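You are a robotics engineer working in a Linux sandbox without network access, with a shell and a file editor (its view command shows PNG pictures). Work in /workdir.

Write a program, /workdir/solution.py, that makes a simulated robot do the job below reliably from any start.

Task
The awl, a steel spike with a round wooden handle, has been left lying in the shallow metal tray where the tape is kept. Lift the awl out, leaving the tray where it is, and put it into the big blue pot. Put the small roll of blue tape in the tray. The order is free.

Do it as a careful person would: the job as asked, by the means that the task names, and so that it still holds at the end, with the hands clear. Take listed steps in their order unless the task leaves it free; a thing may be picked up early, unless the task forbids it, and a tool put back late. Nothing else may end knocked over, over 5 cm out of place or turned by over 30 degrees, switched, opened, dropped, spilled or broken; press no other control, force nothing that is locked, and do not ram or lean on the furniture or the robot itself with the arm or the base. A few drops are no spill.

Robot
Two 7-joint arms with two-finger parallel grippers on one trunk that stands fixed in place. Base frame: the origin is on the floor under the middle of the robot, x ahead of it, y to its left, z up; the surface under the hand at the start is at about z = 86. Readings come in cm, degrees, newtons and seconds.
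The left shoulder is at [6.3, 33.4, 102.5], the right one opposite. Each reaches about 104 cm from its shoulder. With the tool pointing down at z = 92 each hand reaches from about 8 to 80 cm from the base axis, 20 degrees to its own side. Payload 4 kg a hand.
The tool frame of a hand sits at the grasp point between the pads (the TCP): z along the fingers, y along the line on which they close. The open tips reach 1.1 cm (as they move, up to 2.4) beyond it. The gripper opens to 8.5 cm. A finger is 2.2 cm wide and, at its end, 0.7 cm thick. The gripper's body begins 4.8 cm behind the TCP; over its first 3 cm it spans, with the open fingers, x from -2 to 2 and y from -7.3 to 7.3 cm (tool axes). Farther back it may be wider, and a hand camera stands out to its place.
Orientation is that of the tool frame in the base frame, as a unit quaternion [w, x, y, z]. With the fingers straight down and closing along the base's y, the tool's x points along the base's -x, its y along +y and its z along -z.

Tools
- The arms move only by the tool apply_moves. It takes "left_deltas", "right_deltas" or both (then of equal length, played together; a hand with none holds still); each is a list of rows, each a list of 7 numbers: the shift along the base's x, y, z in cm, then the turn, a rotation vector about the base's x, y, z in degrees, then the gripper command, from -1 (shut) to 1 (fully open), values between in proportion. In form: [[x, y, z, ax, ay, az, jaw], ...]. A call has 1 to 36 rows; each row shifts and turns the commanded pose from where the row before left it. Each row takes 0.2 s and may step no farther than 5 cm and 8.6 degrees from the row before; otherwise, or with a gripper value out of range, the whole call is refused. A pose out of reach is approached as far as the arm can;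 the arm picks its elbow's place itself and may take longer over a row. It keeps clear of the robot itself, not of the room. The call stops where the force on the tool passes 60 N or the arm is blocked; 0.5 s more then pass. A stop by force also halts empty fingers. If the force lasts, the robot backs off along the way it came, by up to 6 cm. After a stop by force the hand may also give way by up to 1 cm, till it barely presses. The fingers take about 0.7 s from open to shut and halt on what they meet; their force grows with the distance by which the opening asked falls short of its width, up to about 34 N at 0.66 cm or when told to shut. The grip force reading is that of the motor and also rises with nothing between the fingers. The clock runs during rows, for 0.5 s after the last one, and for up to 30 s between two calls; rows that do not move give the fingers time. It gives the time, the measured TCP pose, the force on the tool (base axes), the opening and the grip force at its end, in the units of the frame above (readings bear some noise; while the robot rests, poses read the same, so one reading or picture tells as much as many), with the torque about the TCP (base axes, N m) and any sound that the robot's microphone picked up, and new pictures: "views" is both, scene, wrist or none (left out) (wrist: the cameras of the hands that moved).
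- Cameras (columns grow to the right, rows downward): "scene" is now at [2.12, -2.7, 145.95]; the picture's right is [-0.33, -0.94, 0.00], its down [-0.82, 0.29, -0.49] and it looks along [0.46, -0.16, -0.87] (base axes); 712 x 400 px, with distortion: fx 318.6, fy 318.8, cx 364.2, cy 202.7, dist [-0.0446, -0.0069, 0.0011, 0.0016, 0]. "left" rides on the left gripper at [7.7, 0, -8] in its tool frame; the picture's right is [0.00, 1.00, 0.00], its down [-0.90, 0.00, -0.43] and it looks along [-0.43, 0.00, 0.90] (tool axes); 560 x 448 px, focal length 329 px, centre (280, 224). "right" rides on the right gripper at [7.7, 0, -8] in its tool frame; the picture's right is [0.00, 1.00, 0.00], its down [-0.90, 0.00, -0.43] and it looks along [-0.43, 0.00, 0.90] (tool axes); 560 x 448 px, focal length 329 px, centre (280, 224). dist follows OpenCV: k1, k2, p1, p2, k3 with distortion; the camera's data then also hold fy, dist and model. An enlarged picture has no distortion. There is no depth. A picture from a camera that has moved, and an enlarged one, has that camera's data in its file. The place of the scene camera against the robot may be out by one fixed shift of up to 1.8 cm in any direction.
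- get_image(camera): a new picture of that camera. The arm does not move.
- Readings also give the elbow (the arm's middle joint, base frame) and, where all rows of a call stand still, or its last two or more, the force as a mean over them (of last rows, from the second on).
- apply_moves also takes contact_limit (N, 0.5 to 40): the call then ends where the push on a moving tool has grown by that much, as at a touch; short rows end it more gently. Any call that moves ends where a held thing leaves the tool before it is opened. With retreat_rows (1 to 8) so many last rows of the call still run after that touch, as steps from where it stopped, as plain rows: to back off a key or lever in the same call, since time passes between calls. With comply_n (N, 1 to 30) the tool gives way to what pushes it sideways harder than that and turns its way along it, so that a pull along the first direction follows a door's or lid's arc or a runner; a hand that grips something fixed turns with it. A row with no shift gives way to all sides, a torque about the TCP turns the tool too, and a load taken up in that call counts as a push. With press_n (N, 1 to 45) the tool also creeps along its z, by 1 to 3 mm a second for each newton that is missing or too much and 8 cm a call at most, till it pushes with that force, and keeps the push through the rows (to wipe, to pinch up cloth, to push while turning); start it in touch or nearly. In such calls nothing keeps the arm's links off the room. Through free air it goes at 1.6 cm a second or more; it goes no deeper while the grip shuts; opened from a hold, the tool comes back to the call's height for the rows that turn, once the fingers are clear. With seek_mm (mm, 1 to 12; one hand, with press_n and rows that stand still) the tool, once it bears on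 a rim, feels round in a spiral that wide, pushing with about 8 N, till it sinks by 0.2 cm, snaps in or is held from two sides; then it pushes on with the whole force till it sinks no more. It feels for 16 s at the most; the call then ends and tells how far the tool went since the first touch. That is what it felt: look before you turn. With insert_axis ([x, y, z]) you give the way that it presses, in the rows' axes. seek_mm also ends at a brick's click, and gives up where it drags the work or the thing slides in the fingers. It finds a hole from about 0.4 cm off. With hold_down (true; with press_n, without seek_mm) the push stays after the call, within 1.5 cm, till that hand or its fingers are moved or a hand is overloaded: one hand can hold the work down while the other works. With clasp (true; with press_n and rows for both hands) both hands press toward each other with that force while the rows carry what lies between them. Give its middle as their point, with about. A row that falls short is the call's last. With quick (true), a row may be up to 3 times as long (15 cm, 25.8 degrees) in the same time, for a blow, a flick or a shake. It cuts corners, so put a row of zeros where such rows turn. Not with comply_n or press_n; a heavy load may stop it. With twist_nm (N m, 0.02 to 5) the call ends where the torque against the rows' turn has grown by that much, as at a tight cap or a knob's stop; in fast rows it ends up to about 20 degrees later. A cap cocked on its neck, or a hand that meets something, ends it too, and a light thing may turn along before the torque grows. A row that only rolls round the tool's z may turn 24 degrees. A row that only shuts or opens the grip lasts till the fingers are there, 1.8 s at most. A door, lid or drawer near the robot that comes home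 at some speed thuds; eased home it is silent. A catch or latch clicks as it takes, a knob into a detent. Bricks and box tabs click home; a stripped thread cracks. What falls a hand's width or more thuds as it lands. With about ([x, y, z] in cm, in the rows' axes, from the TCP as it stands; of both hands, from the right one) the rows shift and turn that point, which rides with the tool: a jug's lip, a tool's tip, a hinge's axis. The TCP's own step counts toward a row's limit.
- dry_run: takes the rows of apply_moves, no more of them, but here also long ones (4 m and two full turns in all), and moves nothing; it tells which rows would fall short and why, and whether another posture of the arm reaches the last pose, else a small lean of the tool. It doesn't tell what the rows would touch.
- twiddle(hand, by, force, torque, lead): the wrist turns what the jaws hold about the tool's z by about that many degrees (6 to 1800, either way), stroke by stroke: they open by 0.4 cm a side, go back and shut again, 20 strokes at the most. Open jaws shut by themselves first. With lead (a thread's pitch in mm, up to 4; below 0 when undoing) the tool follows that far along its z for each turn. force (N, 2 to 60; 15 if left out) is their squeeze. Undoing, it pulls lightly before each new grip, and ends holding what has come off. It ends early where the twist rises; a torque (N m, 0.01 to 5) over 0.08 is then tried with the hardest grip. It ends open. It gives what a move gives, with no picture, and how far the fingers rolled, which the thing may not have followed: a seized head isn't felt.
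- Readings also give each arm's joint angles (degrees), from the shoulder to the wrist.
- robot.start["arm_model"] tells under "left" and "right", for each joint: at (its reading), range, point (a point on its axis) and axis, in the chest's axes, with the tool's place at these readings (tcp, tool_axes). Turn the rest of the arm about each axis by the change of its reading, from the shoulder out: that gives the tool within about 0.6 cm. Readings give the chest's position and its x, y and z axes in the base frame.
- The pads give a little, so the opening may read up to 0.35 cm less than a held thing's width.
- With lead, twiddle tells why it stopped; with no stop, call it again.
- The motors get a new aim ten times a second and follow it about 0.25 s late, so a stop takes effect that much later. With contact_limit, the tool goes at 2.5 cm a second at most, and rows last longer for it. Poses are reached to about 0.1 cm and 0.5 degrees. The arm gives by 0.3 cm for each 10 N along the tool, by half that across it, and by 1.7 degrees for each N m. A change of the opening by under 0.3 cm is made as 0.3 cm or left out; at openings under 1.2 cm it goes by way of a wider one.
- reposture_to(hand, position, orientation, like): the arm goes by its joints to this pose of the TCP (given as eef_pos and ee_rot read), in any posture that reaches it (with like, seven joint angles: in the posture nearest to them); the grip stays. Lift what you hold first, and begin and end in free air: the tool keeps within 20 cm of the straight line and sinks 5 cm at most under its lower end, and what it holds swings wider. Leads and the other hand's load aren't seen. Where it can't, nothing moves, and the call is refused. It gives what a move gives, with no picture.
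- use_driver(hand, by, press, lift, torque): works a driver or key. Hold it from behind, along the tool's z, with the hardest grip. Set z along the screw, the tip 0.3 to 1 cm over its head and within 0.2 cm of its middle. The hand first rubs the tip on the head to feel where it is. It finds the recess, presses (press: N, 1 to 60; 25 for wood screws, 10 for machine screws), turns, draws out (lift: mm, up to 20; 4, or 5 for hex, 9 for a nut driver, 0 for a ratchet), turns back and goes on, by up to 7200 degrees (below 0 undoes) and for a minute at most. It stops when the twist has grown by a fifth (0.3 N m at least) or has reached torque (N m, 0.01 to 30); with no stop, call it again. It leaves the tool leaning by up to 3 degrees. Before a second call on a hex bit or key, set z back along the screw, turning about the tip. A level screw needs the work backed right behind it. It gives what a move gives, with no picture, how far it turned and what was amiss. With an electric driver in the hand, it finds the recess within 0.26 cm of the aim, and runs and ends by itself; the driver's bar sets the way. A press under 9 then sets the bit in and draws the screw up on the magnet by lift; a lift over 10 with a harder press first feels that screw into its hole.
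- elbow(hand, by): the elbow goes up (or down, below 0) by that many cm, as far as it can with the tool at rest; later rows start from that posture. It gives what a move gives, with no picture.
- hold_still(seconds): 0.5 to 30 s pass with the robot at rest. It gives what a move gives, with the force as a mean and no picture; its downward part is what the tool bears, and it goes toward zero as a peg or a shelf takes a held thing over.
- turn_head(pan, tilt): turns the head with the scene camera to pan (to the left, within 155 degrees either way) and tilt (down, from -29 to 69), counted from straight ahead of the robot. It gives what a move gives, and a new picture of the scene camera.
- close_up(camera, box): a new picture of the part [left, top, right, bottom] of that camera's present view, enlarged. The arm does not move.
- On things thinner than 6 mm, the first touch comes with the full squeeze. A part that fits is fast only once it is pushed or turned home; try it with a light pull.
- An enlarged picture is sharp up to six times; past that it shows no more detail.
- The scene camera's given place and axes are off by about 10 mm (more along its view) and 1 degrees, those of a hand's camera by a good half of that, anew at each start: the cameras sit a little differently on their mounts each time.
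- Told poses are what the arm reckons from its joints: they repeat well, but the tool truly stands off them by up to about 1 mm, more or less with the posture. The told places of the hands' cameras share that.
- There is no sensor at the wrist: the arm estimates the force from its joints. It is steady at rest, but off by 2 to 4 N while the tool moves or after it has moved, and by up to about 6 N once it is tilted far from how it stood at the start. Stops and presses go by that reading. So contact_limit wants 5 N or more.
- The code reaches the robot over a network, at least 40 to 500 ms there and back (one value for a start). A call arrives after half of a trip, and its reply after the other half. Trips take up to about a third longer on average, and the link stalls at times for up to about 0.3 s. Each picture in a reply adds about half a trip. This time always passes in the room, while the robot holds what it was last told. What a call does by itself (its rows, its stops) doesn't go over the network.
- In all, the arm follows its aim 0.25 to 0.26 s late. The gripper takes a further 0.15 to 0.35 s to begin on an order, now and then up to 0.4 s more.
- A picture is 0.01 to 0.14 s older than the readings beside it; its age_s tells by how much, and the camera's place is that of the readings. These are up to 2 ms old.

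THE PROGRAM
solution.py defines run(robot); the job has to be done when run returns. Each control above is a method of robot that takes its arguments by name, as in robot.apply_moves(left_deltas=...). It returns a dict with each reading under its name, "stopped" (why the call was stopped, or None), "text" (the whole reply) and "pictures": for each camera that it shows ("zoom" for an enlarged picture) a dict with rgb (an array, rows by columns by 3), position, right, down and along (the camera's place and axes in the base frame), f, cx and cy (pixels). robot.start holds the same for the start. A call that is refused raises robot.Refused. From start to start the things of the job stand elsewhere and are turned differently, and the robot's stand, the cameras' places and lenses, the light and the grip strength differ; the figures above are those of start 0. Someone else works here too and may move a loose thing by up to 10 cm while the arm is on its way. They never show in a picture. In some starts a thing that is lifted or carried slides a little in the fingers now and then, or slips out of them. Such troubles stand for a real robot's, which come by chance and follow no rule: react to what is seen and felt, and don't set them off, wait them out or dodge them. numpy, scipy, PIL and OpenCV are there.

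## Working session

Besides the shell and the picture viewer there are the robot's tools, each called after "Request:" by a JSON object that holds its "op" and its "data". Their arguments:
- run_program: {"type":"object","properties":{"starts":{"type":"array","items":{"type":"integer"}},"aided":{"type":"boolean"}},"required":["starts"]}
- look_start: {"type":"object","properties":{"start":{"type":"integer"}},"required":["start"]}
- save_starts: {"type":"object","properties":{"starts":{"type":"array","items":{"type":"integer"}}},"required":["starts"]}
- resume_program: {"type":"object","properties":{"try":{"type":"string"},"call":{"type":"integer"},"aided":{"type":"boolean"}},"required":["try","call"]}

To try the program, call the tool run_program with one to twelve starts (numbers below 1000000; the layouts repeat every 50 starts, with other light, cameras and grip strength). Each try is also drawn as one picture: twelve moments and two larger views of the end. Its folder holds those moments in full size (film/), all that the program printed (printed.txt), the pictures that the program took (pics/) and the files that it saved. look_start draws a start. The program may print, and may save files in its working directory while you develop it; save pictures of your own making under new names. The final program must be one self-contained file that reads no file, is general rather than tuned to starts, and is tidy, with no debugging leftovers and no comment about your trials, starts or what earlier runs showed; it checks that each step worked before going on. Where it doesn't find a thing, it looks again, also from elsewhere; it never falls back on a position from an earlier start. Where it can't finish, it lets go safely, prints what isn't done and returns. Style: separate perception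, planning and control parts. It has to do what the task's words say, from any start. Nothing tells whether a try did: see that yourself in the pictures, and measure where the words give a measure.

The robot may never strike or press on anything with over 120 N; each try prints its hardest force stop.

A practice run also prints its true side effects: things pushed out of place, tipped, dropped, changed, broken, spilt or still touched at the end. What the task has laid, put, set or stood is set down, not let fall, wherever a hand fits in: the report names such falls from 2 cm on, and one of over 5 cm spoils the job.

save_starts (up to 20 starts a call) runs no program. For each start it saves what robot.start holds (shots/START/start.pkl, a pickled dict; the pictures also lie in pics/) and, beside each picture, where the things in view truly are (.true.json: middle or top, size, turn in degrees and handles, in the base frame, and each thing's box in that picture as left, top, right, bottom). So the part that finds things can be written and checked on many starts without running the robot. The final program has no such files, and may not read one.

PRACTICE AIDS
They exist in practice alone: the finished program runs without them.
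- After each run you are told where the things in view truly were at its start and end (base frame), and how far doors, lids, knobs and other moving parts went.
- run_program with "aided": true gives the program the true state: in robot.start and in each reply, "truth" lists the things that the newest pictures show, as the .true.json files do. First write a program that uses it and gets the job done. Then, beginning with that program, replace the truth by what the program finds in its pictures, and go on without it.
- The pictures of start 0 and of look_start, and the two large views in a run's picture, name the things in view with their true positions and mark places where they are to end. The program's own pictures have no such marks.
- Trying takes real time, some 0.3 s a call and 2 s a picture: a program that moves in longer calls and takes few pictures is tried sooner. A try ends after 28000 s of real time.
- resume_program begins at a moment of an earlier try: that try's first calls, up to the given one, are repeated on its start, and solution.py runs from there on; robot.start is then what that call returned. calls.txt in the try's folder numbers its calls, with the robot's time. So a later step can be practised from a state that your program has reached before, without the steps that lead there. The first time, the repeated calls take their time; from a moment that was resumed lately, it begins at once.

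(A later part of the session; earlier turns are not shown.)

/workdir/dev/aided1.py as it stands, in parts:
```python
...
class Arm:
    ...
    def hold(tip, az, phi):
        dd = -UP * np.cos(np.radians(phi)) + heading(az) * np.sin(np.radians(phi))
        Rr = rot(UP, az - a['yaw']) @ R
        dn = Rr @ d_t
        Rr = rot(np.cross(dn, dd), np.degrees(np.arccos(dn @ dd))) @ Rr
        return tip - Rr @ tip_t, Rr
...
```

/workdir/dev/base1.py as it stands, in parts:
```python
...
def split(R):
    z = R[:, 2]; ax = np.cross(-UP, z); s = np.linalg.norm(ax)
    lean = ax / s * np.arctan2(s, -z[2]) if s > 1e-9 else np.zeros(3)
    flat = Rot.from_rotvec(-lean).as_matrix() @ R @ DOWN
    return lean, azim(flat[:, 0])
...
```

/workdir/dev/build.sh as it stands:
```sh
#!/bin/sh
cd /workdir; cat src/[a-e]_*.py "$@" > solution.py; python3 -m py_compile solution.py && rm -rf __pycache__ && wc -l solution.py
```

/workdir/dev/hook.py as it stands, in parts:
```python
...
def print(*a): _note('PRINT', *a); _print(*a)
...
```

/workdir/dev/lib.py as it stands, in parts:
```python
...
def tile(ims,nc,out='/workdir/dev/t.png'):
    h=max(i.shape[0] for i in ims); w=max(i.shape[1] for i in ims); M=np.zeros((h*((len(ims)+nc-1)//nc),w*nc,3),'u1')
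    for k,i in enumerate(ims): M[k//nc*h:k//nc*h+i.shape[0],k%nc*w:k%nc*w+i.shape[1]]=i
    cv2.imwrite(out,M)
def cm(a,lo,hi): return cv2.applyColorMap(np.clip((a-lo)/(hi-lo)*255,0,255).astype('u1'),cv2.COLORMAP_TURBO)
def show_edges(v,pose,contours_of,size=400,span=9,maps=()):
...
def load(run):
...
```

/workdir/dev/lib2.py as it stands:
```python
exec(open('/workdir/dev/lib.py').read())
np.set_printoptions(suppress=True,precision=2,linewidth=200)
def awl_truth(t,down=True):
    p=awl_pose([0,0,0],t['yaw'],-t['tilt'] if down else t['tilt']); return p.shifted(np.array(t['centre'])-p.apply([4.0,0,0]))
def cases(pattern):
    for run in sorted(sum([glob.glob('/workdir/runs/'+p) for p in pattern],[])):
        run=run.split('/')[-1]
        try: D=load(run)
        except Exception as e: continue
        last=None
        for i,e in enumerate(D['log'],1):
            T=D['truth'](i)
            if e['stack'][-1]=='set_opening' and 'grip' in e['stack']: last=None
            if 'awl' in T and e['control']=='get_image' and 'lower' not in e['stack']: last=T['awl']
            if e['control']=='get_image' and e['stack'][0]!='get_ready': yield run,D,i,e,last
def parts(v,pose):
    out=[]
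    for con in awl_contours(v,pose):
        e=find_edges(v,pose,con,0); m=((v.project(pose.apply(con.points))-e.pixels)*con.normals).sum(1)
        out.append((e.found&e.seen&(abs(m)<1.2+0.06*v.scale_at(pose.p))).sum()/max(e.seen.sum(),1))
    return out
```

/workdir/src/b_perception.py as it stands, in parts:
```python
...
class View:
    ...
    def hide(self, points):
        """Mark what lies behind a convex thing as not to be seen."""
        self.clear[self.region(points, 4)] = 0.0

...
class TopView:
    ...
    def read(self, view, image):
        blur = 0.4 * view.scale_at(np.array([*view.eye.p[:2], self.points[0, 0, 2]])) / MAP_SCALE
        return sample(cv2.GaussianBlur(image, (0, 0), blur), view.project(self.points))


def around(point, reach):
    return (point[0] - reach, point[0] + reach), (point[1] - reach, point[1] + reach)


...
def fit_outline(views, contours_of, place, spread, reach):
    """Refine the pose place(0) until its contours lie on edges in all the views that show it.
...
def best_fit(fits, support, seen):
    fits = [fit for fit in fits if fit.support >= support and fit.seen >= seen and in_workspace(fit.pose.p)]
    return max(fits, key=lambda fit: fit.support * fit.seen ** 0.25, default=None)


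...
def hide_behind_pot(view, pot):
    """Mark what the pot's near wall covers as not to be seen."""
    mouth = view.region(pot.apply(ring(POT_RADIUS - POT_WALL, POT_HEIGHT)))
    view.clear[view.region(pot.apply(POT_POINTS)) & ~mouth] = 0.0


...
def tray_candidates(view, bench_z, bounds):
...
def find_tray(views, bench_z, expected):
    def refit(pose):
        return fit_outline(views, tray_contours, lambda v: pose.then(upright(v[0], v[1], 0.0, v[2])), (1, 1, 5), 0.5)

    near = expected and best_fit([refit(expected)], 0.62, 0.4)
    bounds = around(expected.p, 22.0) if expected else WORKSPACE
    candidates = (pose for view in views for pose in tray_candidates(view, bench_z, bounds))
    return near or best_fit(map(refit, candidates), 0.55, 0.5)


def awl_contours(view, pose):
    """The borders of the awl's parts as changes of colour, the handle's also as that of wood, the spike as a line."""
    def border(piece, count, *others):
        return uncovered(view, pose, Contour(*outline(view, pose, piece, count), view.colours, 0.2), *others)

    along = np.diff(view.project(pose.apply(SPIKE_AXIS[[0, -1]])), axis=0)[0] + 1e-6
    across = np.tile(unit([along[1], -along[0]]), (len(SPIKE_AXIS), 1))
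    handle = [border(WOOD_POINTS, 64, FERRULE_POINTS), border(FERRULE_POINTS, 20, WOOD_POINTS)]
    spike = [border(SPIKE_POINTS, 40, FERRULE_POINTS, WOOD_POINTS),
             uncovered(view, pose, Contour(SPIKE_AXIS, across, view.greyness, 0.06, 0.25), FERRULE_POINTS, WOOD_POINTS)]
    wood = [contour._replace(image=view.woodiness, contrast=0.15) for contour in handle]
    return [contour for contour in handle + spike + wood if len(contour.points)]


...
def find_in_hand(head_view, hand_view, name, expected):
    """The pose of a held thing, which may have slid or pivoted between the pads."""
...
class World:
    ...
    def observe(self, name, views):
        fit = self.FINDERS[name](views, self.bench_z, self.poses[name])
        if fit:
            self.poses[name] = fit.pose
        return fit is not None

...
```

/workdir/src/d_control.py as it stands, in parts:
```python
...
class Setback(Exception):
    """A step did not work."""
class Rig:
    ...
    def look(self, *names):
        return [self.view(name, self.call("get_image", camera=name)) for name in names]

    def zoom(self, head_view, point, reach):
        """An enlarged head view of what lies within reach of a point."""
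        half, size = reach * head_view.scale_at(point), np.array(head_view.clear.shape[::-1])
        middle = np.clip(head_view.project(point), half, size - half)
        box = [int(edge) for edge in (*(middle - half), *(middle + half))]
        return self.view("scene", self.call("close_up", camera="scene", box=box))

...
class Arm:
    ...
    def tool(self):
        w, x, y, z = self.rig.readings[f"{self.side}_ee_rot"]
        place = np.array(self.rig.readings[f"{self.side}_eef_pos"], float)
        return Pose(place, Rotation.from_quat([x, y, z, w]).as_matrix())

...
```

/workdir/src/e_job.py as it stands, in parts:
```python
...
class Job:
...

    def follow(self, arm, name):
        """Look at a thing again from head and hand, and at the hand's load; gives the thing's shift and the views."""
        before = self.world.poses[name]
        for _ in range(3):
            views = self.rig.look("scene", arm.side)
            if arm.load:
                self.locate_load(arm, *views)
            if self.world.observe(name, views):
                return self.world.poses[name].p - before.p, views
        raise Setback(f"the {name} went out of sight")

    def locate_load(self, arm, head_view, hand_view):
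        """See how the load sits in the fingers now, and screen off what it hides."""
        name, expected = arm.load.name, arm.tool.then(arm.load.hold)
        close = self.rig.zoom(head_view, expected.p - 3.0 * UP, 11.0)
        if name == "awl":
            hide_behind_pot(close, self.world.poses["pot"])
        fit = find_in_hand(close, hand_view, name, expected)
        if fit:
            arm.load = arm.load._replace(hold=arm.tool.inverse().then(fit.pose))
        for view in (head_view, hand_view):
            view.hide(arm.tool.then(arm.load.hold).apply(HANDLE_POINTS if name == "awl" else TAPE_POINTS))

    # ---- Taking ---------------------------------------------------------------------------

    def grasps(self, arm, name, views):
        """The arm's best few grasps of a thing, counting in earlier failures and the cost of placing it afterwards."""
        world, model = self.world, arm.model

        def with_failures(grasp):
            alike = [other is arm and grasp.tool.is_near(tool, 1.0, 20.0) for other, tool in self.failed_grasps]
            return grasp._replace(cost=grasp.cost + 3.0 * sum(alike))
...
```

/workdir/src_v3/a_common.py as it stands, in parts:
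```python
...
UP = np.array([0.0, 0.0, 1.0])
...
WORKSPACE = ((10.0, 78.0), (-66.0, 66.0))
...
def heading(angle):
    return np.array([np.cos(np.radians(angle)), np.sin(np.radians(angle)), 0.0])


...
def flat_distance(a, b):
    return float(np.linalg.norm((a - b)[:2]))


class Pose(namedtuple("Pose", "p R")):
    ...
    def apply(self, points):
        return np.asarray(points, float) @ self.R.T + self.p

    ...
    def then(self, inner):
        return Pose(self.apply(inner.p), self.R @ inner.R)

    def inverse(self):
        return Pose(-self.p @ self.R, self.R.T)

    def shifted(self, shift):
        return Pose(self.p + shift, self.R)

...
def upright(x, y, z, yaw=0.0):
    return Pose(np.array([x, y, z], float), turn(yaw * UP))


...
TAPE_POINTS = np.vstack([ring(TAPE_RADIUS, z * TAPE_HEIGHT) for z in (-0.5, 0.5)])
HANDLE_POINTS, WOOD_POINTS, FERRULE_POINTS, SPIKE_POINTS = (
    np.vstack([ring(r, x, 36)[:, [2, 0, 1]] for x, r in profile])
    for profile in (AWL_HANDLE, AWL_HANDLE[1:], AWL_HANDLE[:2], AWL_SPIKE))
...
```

```bash
cd /workdir && python3 dev/show.py 014_start79 62 78 | cut -c1-200; python3 dev/show.py 011_start18 57 70 | cut -c1-200; cat > dev/c5.py <<'E'
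exec(open('/workdir/dev/lib2.py').read())
D=load('014_start79'); ims=[]
T=D['truth'](16)['scrap tray']; pose=upright(*T['centre'][:2],D['z'],T['yaw'])
for i in (66,67):
    v=D['view'](i); tool=D['tool'](i,'left'); t=D['truth'](66)['insulating tape']; v.hide(upright(*t['centre']).apply(TAPE_POINTS))
    f=fit_outline([v],tray_contours,lambda x: pose.then(upright(x[0],x[1],0,x[2])),(1,1,5),0.5); print(f.pose.p,f.support,f.seen)
    ims+=show_edges(v,f.pose,tray_contours,420,maps=[cm(v.steeliness,-0.1,0.8),cm(v.lightness,-1,1)])
tile(ims,3)
E
OMP_NUM_THREADS=1 python3 dev/c5.py
```

```text
63 apply_mov take>move t95.9 l [45.7 29.  92.9] w6.19 F[ 0  0 -1] q[ 16  20  14 106  -6  54   1] 
65 apply_mov set_down>move t99.4 l [39.  10.  92.8] w6.19 F[ 0 -2  0] q[ 41  20   8 105  -3  55 -32] 
66 look scene [awl [42.4, -27.6, 91.1] -93.0 45] [pot [42.3, -27.7, 91.0] 113.0 0] [tape [39.0, 10.1, 91.6] -33.0 1] [tray [39.0, 10.0, 87.1] -90.0 0]
67 look left [tape [39.0, 10.1, 91.7] -33.0 1]
68 look scene
       in hand tape ([39.09, 9.99, 91.71], 'shift', [-0.11, 0.01, -0.07], 'turn', [0.0, 1.0, 0.0], 's0.94 v0.81')
       find tray 2 None 0.6s
69 look scene
70 look left
71 look scene
       in hand tape ([39.09, 9.99, 91.7], 'shift', [0.0, -0.0, -0.0], 'turn', [0.0, -0.0, -0.0], 's0.94 v0.81')
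       find tray 2 None 0.6s
72 look scene
73 look left
74 look scene
       in hand tape ([39.09, 9.99, 91.7], 'shift', [-0.0, -0.0, 0.0], 'turn', [0.0, 0.0, 0.0], 's0.95 v0.81')
       find tray 2 ([38.93, 9.93, 86.05], 'x', [0.02, 1.0, 0.0], 's0.63 v0.51') 0.0s
75 apply_mov set_down>lower>move t105.8 l [38.9  9.9 92.8] w6.19 F[ 1 -1  0] q[ 41  20   8 105  -3  55 -32] 
76 apply_mov set_down>lower>feel_towards t109.0 l [38.9  9.9 88.5] w6.19 F[0 0 2] q[ 40  24   8 108  -4  48 -31] 
77 apply_mov set_down>release>set_opening t110.8 l [38.9 10.  88.4] w7.27 F[ 0  0 -1] q[ 40  25   8 108  -4  48 -31] 
78 apply_mov set_down>move t112.0 l [38.9 10.  91.4] w7.27 F[ 0 -3 -2] q[ 41  22   8 106  -4  54 -31] 
79 apply_mov look_down_at>bring_up>travel>rise>move t114.3 l [ 38.9  10.  103.1] w7.27 F[-1 -2 -2] q[ 41  14   8  94  -2  73 -33] 
       find tape 2 ([26.37, 40.2, 87.02], 'x', [0.02, -0.0, 1.0], 's1.00 v1.00') 0.1s
       find tray 2 ([33.98, 10.0, 86.03], 'x', [-0.0, 1.0, 0.0], 's0.83 v1.00') 0.0s
59 apply_mov take>hover>move t79.7 l [26.3 40.2 91.4] w8.52 F[2 1 1] q[ -2  -2  17 136   1  45  49] 
60 look scene [awl [35.9, -9.2, 91.2] -75.0 46] [pot [36.0, -9.3, 91.0] -90.0 0] [tape [32.1, 38.2, 87.0] 60.0 0] [tray [34.0, 10.0, 87.1] -90.0 0]
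61 look left [tape [35.3, 37.1, 86.9] 63.0 0]
       find tape 2 None 0.7s
62 look scene
63 look left
       find tape 2 ([35.28, 37.16, 87.0], 'x', [0.02, -0.02, 1.0], 's1.00 v1.00') 0.1s
64 apply_mov take>hover>bring_up>travel>rise>move t84.5 l [ 26.4  40.2 103. ] w8.52 F[1 1 0] q[ -2 -12  14 120   3  72  45] 
66 apply_mov take>hover>bring_up>travel>move t86.4 l [ 35.3  37.1 103.1] w8.52 F[0 2 1] q[ -1   0   7 110   0  70   8] 
67 look scene
68 look left
       find tape 2 ([35.25, 37.1, 87.03], 'x', [0.03, -0.0, 1.0], 's1.00 v1.00') 0.1s
       find tray 2 ([34.0, 10.0, 86.03], 'x', [-0.01, 1.0, 0.0], 's0.83 v1.00') 0.0s
70 apply_mov take>hover>move t89.0 l [35.2 37.1 91.4] w8.52 F[2 0 2] q[ -2   9   8 124  -2  47  11] 
71 look scene
[38.9   9.91 86.05] 0.59375 0.463768115942029
[38.94  9.93 86.05] 0.647887323943662 0.5107913669064749
```

View /workdir/dev/t.png

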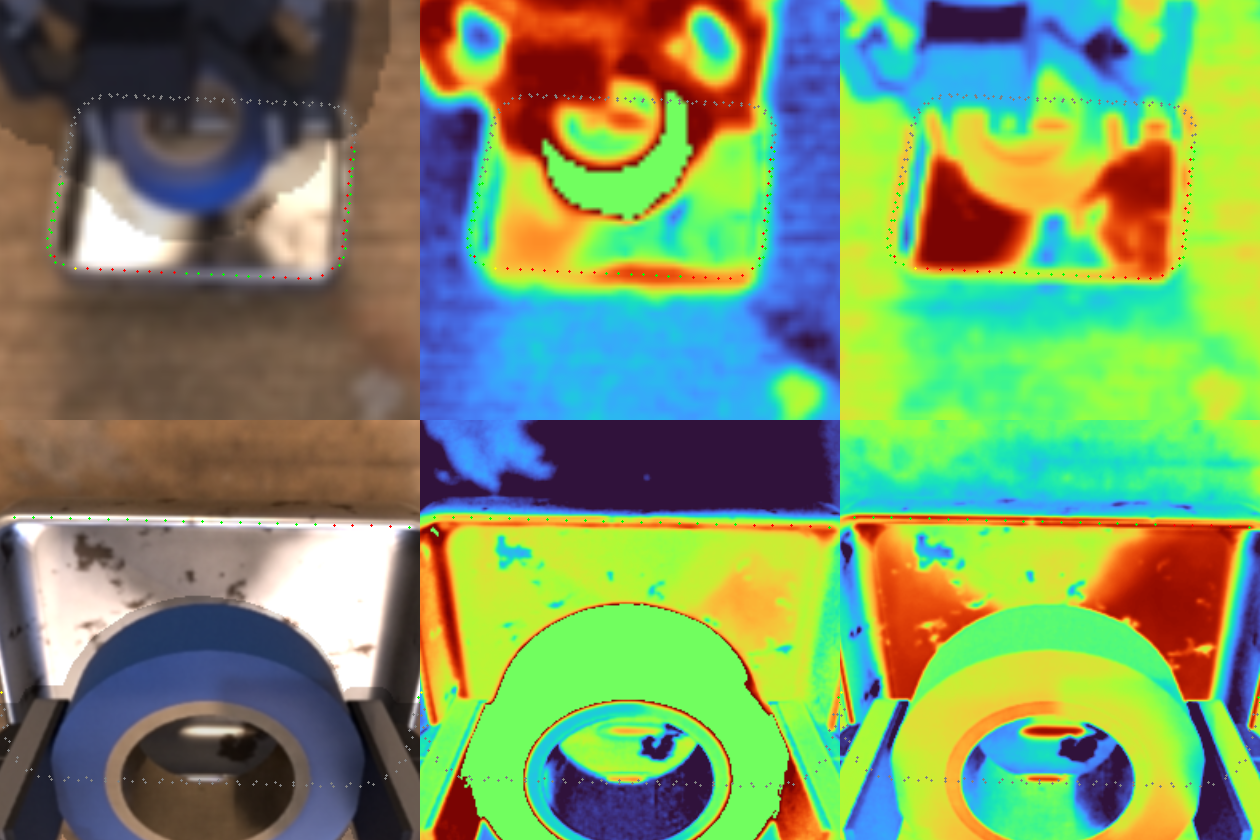

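```bash
cd /workdir && cat > dev/c6.py <<'E'
import sys; part=int(sys.argv[1])
exec(open('/workdir/dev/lib2.py').read())
out=[]
for k,run in enumerate(sorted(glob.glob('/workdir/runs/01[134]_*'))):
    if k%2!=part: continue
    run=run.split('/')[-1]; D=load(run)
    T=D['truth'](16)['scrap tray']; pose=upright(*T['centre'][:2],D['z'],T['yaw'])
    sets=[('survey',[D['view'](16)])]
    for i,e in enumerate(D['log'],1):
        if e['control']=='close_up' and e['stack'][0]=='tape_into_tray':
            vs=[D['view'](i-2),D['view'](i-1)]; t=D['truth'](i-2)['insulating tape']
            for v in vs: v.hide(upright(*t['centre']).apply(TAPE_POINTS))
            sets.append(('held',vs)); break
    for name,vs in sets:
        refit=lambda p: fit_outline(vs,tray_contours,lambda x: p.then(upright(x[0],x[1],0,x[2])),(1,1,5),0.5)
        ok=lambda f: flat_distance(f.pose.p,pose.p)<0.5
        true=refit(pose)
        cands=[refit(p) for v in vs for p in tray_candidates(v,D['z'],WORKSPACE if name=='survey' else around(pose.p,22))]
        stale=[refit(pose.shifted(r*heading(a))) for r in (1.5,3,6) for a in range(0,360,45)]
        mx=lambda fs: max([f.support for f in fs if not ok(f) and f.seen>=0.4],default=0)
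        out.append((name,run,true.support,mx(cands),mx(stale),any(map(ok,cands)),len(cands)))
pickle.dump(out,open(f'/tmp/c6_{part}.pkl','wb'))
E
export OMP_NUM_THREADS=1; (python3 dev/c6.py 0 & python3 dev/c6.py 1; wait); python3 - <<'E'
import pickle,numpy as np
np.set_printoptions(precision=2,linewidth=200)
o=pickle.load(open('/tmp/c6_0.pkl','rb'))+pickle.load(open('/tmp/c6_1.pkl','rb'))
for n in ('survey','held'):
    a=np.array([x[2:] for x in o if x[0]==n],float)
    print(n,len(a),'true',np.sort(a[:,0])[:5],'false cand',np.sort(a[:,1])[-5:],'stale',np.sort(a[:,2])[-5:],np.median(a[:,2]),'found by sweep',a[:,3].mean())
E
```

```text
Traceback (most recent call last):
  File "/workdir/dev/c6.py", line 7, in <module>
    T=D['truth'](16)['scrap tray']; pose=upright(*T['centre'][:2],D['z'],T['yaw'])
      ~~~~~~~~~~~~~~^^^^^^^^^^^^^^
KeyError: 'scrap tray'
Traceback (most recent call last):
  File "/workdir/dev/c6.py", line 7, in <module>
    T=D['truth'](16)['scrap tray']; pose=upright(*T['centre'][:2],D['z'],T['yaw'])
      ~~~~~~~~~~~~~~^^^^^^^^^^^^^^
KeyError: 'scrap tray'
Traceback (most recent call last):
  File "<stdin>", line 3, in <module>
FileNotFoundError: [Errno 2] No such file or directory: '/tmp/c6_0.pkl'
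```

```bash
cd /workdir && sed -i "s/T=D\['truth'\](16)\['scrap tray'\]/T=next(D['truth'](j)['scrap tray'] for j in range(1,60) if 'scrap tray' in D['truth'](j))/" dev/c6.py; export OMP_NUM_THREADS=1; (python3 dev/c6.py 0 & python3 dev/c6.py 1; wait); cat > dev/c6s.py <<'E'
import pickle,numpy as np
np.set_printoptions(precision=2,linewidth=200)
o=pickle.load(open('/tmp/c6_0.pkl','rb'))+pickle.load(open('/tmp/c6_1.pkl','rb'))
for n in ('survey','held'):
    a=np.array([x[2:] for x in o if x[0]==n],float)
    print(n,len(a),'true',np.sort(a[:,0])[:5],'false cand',np.sort(a[:,1])[-5:],'stale',np.sort(a[:,2])[-5:],np.median(a[:,2]),'found by sweep',a[:,3].mean())
E
python3 dev/c6s.py
```

```text
survey 34 true [0.71 0.72 0.72 0.73 0.77] false cand [0.37 0.37 0.38 0.4  0.41] stale [0.51 0.51 0.51 0.52 0.57] 0.4765592407175636 found by sweep 1.0
held 34 true [0.6  0.69 0.69 0.75 0.77] false cand [0.39 0.39 0.39 0.4  0.51] stale [0.54 0.54 0.54 0.54 0.55] 0.5189404809734259 found by sweep 0.0
```

```bash
cd /workdir && sed "s/vs=\[D\['view'\](i-2),D\['view'\](i-1)\]/vs=[D['view'](i),D['view'](i-1)]/; s/sets=\[('survey',\[D\['view'\](16)\])\]/sets=[]/" dev/c6.py > dev/c7.py; sed -i "s/for n in ('survey','held'):/for n in sorted({x[0] for x in o}):/" dev/c6s.py; export OMP_NUM_THREADS=1; (python3 dev/c7.py 0 & python3 dev/c7.py 1; wait); python3 dev/c6s.py; sed -i 's/for i in (66,67):/for i in (68,67):/' dev/c5.py; python3 dev/c5.py
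```

```text
held 34 true [0.73 0.79 0.8  0.81 0.81] false cand [0.23 0.24 0.55 0.57 0.58] stale [0.57 0.57 0.57 0.59 0.61] 0.5395035460992907 found by sweep 0.5
[38.99  9.98 86.05] 0.9041095890410958 0.5367647058823529
[38.94  9.93 86.05] 0.647887323943662 0.5107913669064749
```

View /workdir/dev/t.png

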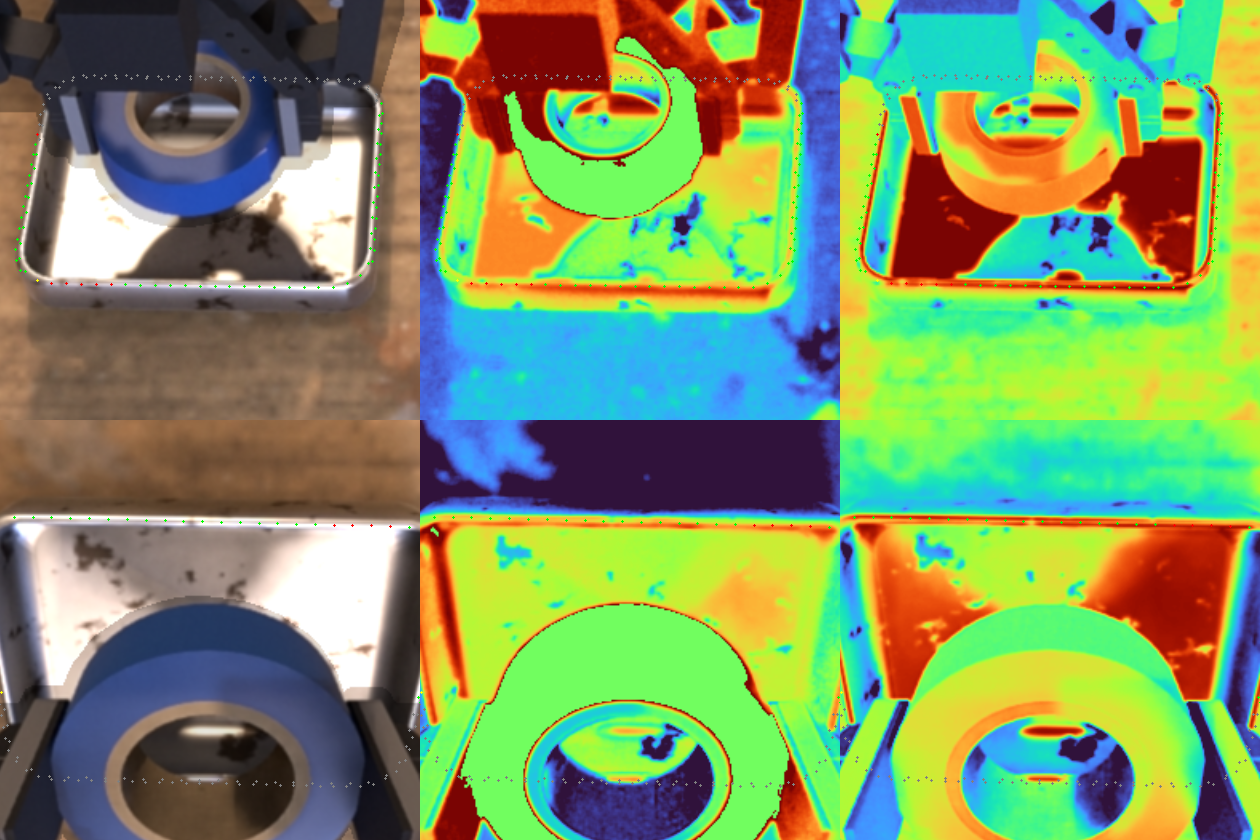

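```bash
cd /workdir && python3 - <<'E'
B,C,D,J='src/b_perception.py','src/c_planning.py','src/d_control.py','src/e_job.py'
def between(p,a,b,new):
    s=open(p).read(); i=s.index(a); j=s.index(b,i); open(p,'w').write(s[:i]+new+s[j:])
between(B,"    near = expected and best_fit([refit(expected)], 0.62","def awl_contours",'''    fits = [refit(expected)] if expected else []
    if not best_fit(fits, 0.68, 0.4):
        bounds = around(expected.p, 22.0) if expected else WORKSPACE
        fits += [refit(pose) for view in views for pose in tray_candidates(view, bench_z, bounds)]
    return best_fit(fits, 0.55, 0.4)


''')
between(J,"    def follow(self","    # ---- Taking",'''    def follow(self, arm, name):
        """Look at a thing again from head and hand, and at the hand's load; gives the thing's shift and the views."""
        before = self.world.poses[name]
        for _ in range(3):
            views = self.rig.look("scene", arm.side)
            if arm.load:
                views.append(self.rig.zoom(views[0], arm.tool.apply(arm.load.hold.p) - 3.0 * UP, 11.0))
                self.locate_load(arm, views)
            if self.world.observe(name, views):
                return self.world.poses[name].p - before.p, views
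        raise Setback(f"the {name} went out of sight")

    def locate_load(self, arm, views):
        """See how the load sits in the fingers now, and screen off what it hides."""
        name, (_, hand_view, close_up) = arm.load.name, views
        if name == "awl":
            hide_behind_pot(close_up, self.world.poses["pot"])
        fit = find_in_hand(close_up, hand_view, name, arm.tool.then(arm.load.hold))
        if fit:
            arm.load = arm.load._replace(hold=arm.tool.inverse().then(fit.pose))
        for view in views:
            view.hide(arm.tool.then(arm.load.hold).apply(HANDLE_POINTS if name == "awl" else TAPE_POINTS))

''')
E
sed "s/vs=\[D\['view'\](i-2),D\['view'\](i-1)\]/vs=[D['view'](i-2),D['view'](i-1),D['view'](i)]/; s/sets=\[('survey',\[D\['view'\](16)\])\]/sets=[]/" dev/c6.py > dev/c7.py; export OMP_NUM_THREADS=1; (python3 dev/c7.py 0 & python3 dev/c7.py 1; wait); python3 dev/c6s.py; python3 dev/show.py 014_start100 55 66 | cut -c1-200;  python3 dev/show.py 011_start26 22 30 | cut -c1-200
```

```text
held 34 true [0.73 0.74 0.8  0.81 0.82] false cand [0.46 0.46 0.51 0.54 0.6 ] stale [0.58 0.58 0.58 0.59 0.59] 0.5533251231527094 found by sweep 0.5294117647058824
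       find tape 2 ([33.8, 27.59, 87.15], 'x', [0.04, -0.01, 1.0], 's1.00 v1.00') 0.1s
       find tray 2 ([38.86, 9.98, 86.09], 'x', [-0.0, 1.0, 0.0], 's0.80 v1.00') 0.0s
57 apply_mov take>hover>move t79.1 l [33.8 27.6 91.5] w8.52 F[ 0  2 -2] q[ 10   8  -2 126   0  46 -26] 
58 look scene [awl [39.8, -41.5, 91.2] -104.0 45] [pot [39.8, -41.7, 91.0] 35.0 0] [tape [40.9, 21.6, 86.9] 29.0 0] [tray [39.0, 10.0, 87.1] -90.0 0]
59 look left
       find tape 2 ([40.85, 21.55, 87.02], 'x', [0.01, 0.0, 1.0], 's0.75 v0.81') 0.7s
60 apply_mov take>hover>bring_up>travel>rise>move t82.8 l [ 33.8  27.6 103.1] w8.52 F[ 1  2 -2] q[  9  -2  -2 112   0  70 -26] 
62 apply_mov take>hover>bring_up>travel>move t85.7 l [ 41.   21.7 103. ] w8.52 F[ 1  2 -1] q[ 16  10  -2  99   0  72 -93] 
63 look scene
64 look left
       find tape 2 ([40.84, 21.59, 87.12], 'x', [0.01, 0.05, 1.0], 's0.97 v1.00') 0.1s
       find tray 2 ([38.85, 10.06, 86.09], 'x', [0.0, 1.0, 0.0], 's0.74 v1.00') 0.0s
66 apply_mov take>hover>move t89.2 l [40.8 21.5 91.5] w8.52 F[2 1 0] q[ 14  18  -5 112   2  50 -65] 
67 look scene
23 look right [awl [44.6, 2.0, 88.1] -91.0 11] [pot [42.1, -29.0, 91.0] 161.0 0] [tape [52.9, 28.1, 86.9] 28.0 0] [tray [44.0, 5.0, 87.1] -90.0 0]
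       find awl 2 ([44.56, 6.14, 88.15], 'x', [-0.02, -1.0, 0.07], 's0.79 v1.00') 0.0s
       find tray 2 ([43.91, 4.99, 86.02], 'x', [0.0, 1.0, 0.0], 's0.86 v1.00') 0.0s
25 apply_mov take>hover>move t38.2 r [44.   6.5 92.9] w3.69 F[-1  2 -1] q[54 37 -3 79 22 66 23] 
26 look scene
27 look right
       find awl 2 ([25.63, 8.6, 87.64], 'x', [-0.02, -1.0, 0.01], 's0.72 v1.00') 2.8s
28 apply_mov take>hover>bring_up>travel>rise>move t44.7 r [ 44.    6.5 103.1] w3.69 F[ 1  0 -2] q[ 41  34 -10  62   6  84  39] 
30 apply_mov take>hover>bring_up>travel>move t46.7 r [ 25.6   8.6 103. ] w8.51 F[1 1 0] q[ 56  22 -12  82   5  76  20] 
31 look scene
```

```bash
cd /workdir && dev/build.sh dev/hook.py
```

```text
1439 solution.py
```

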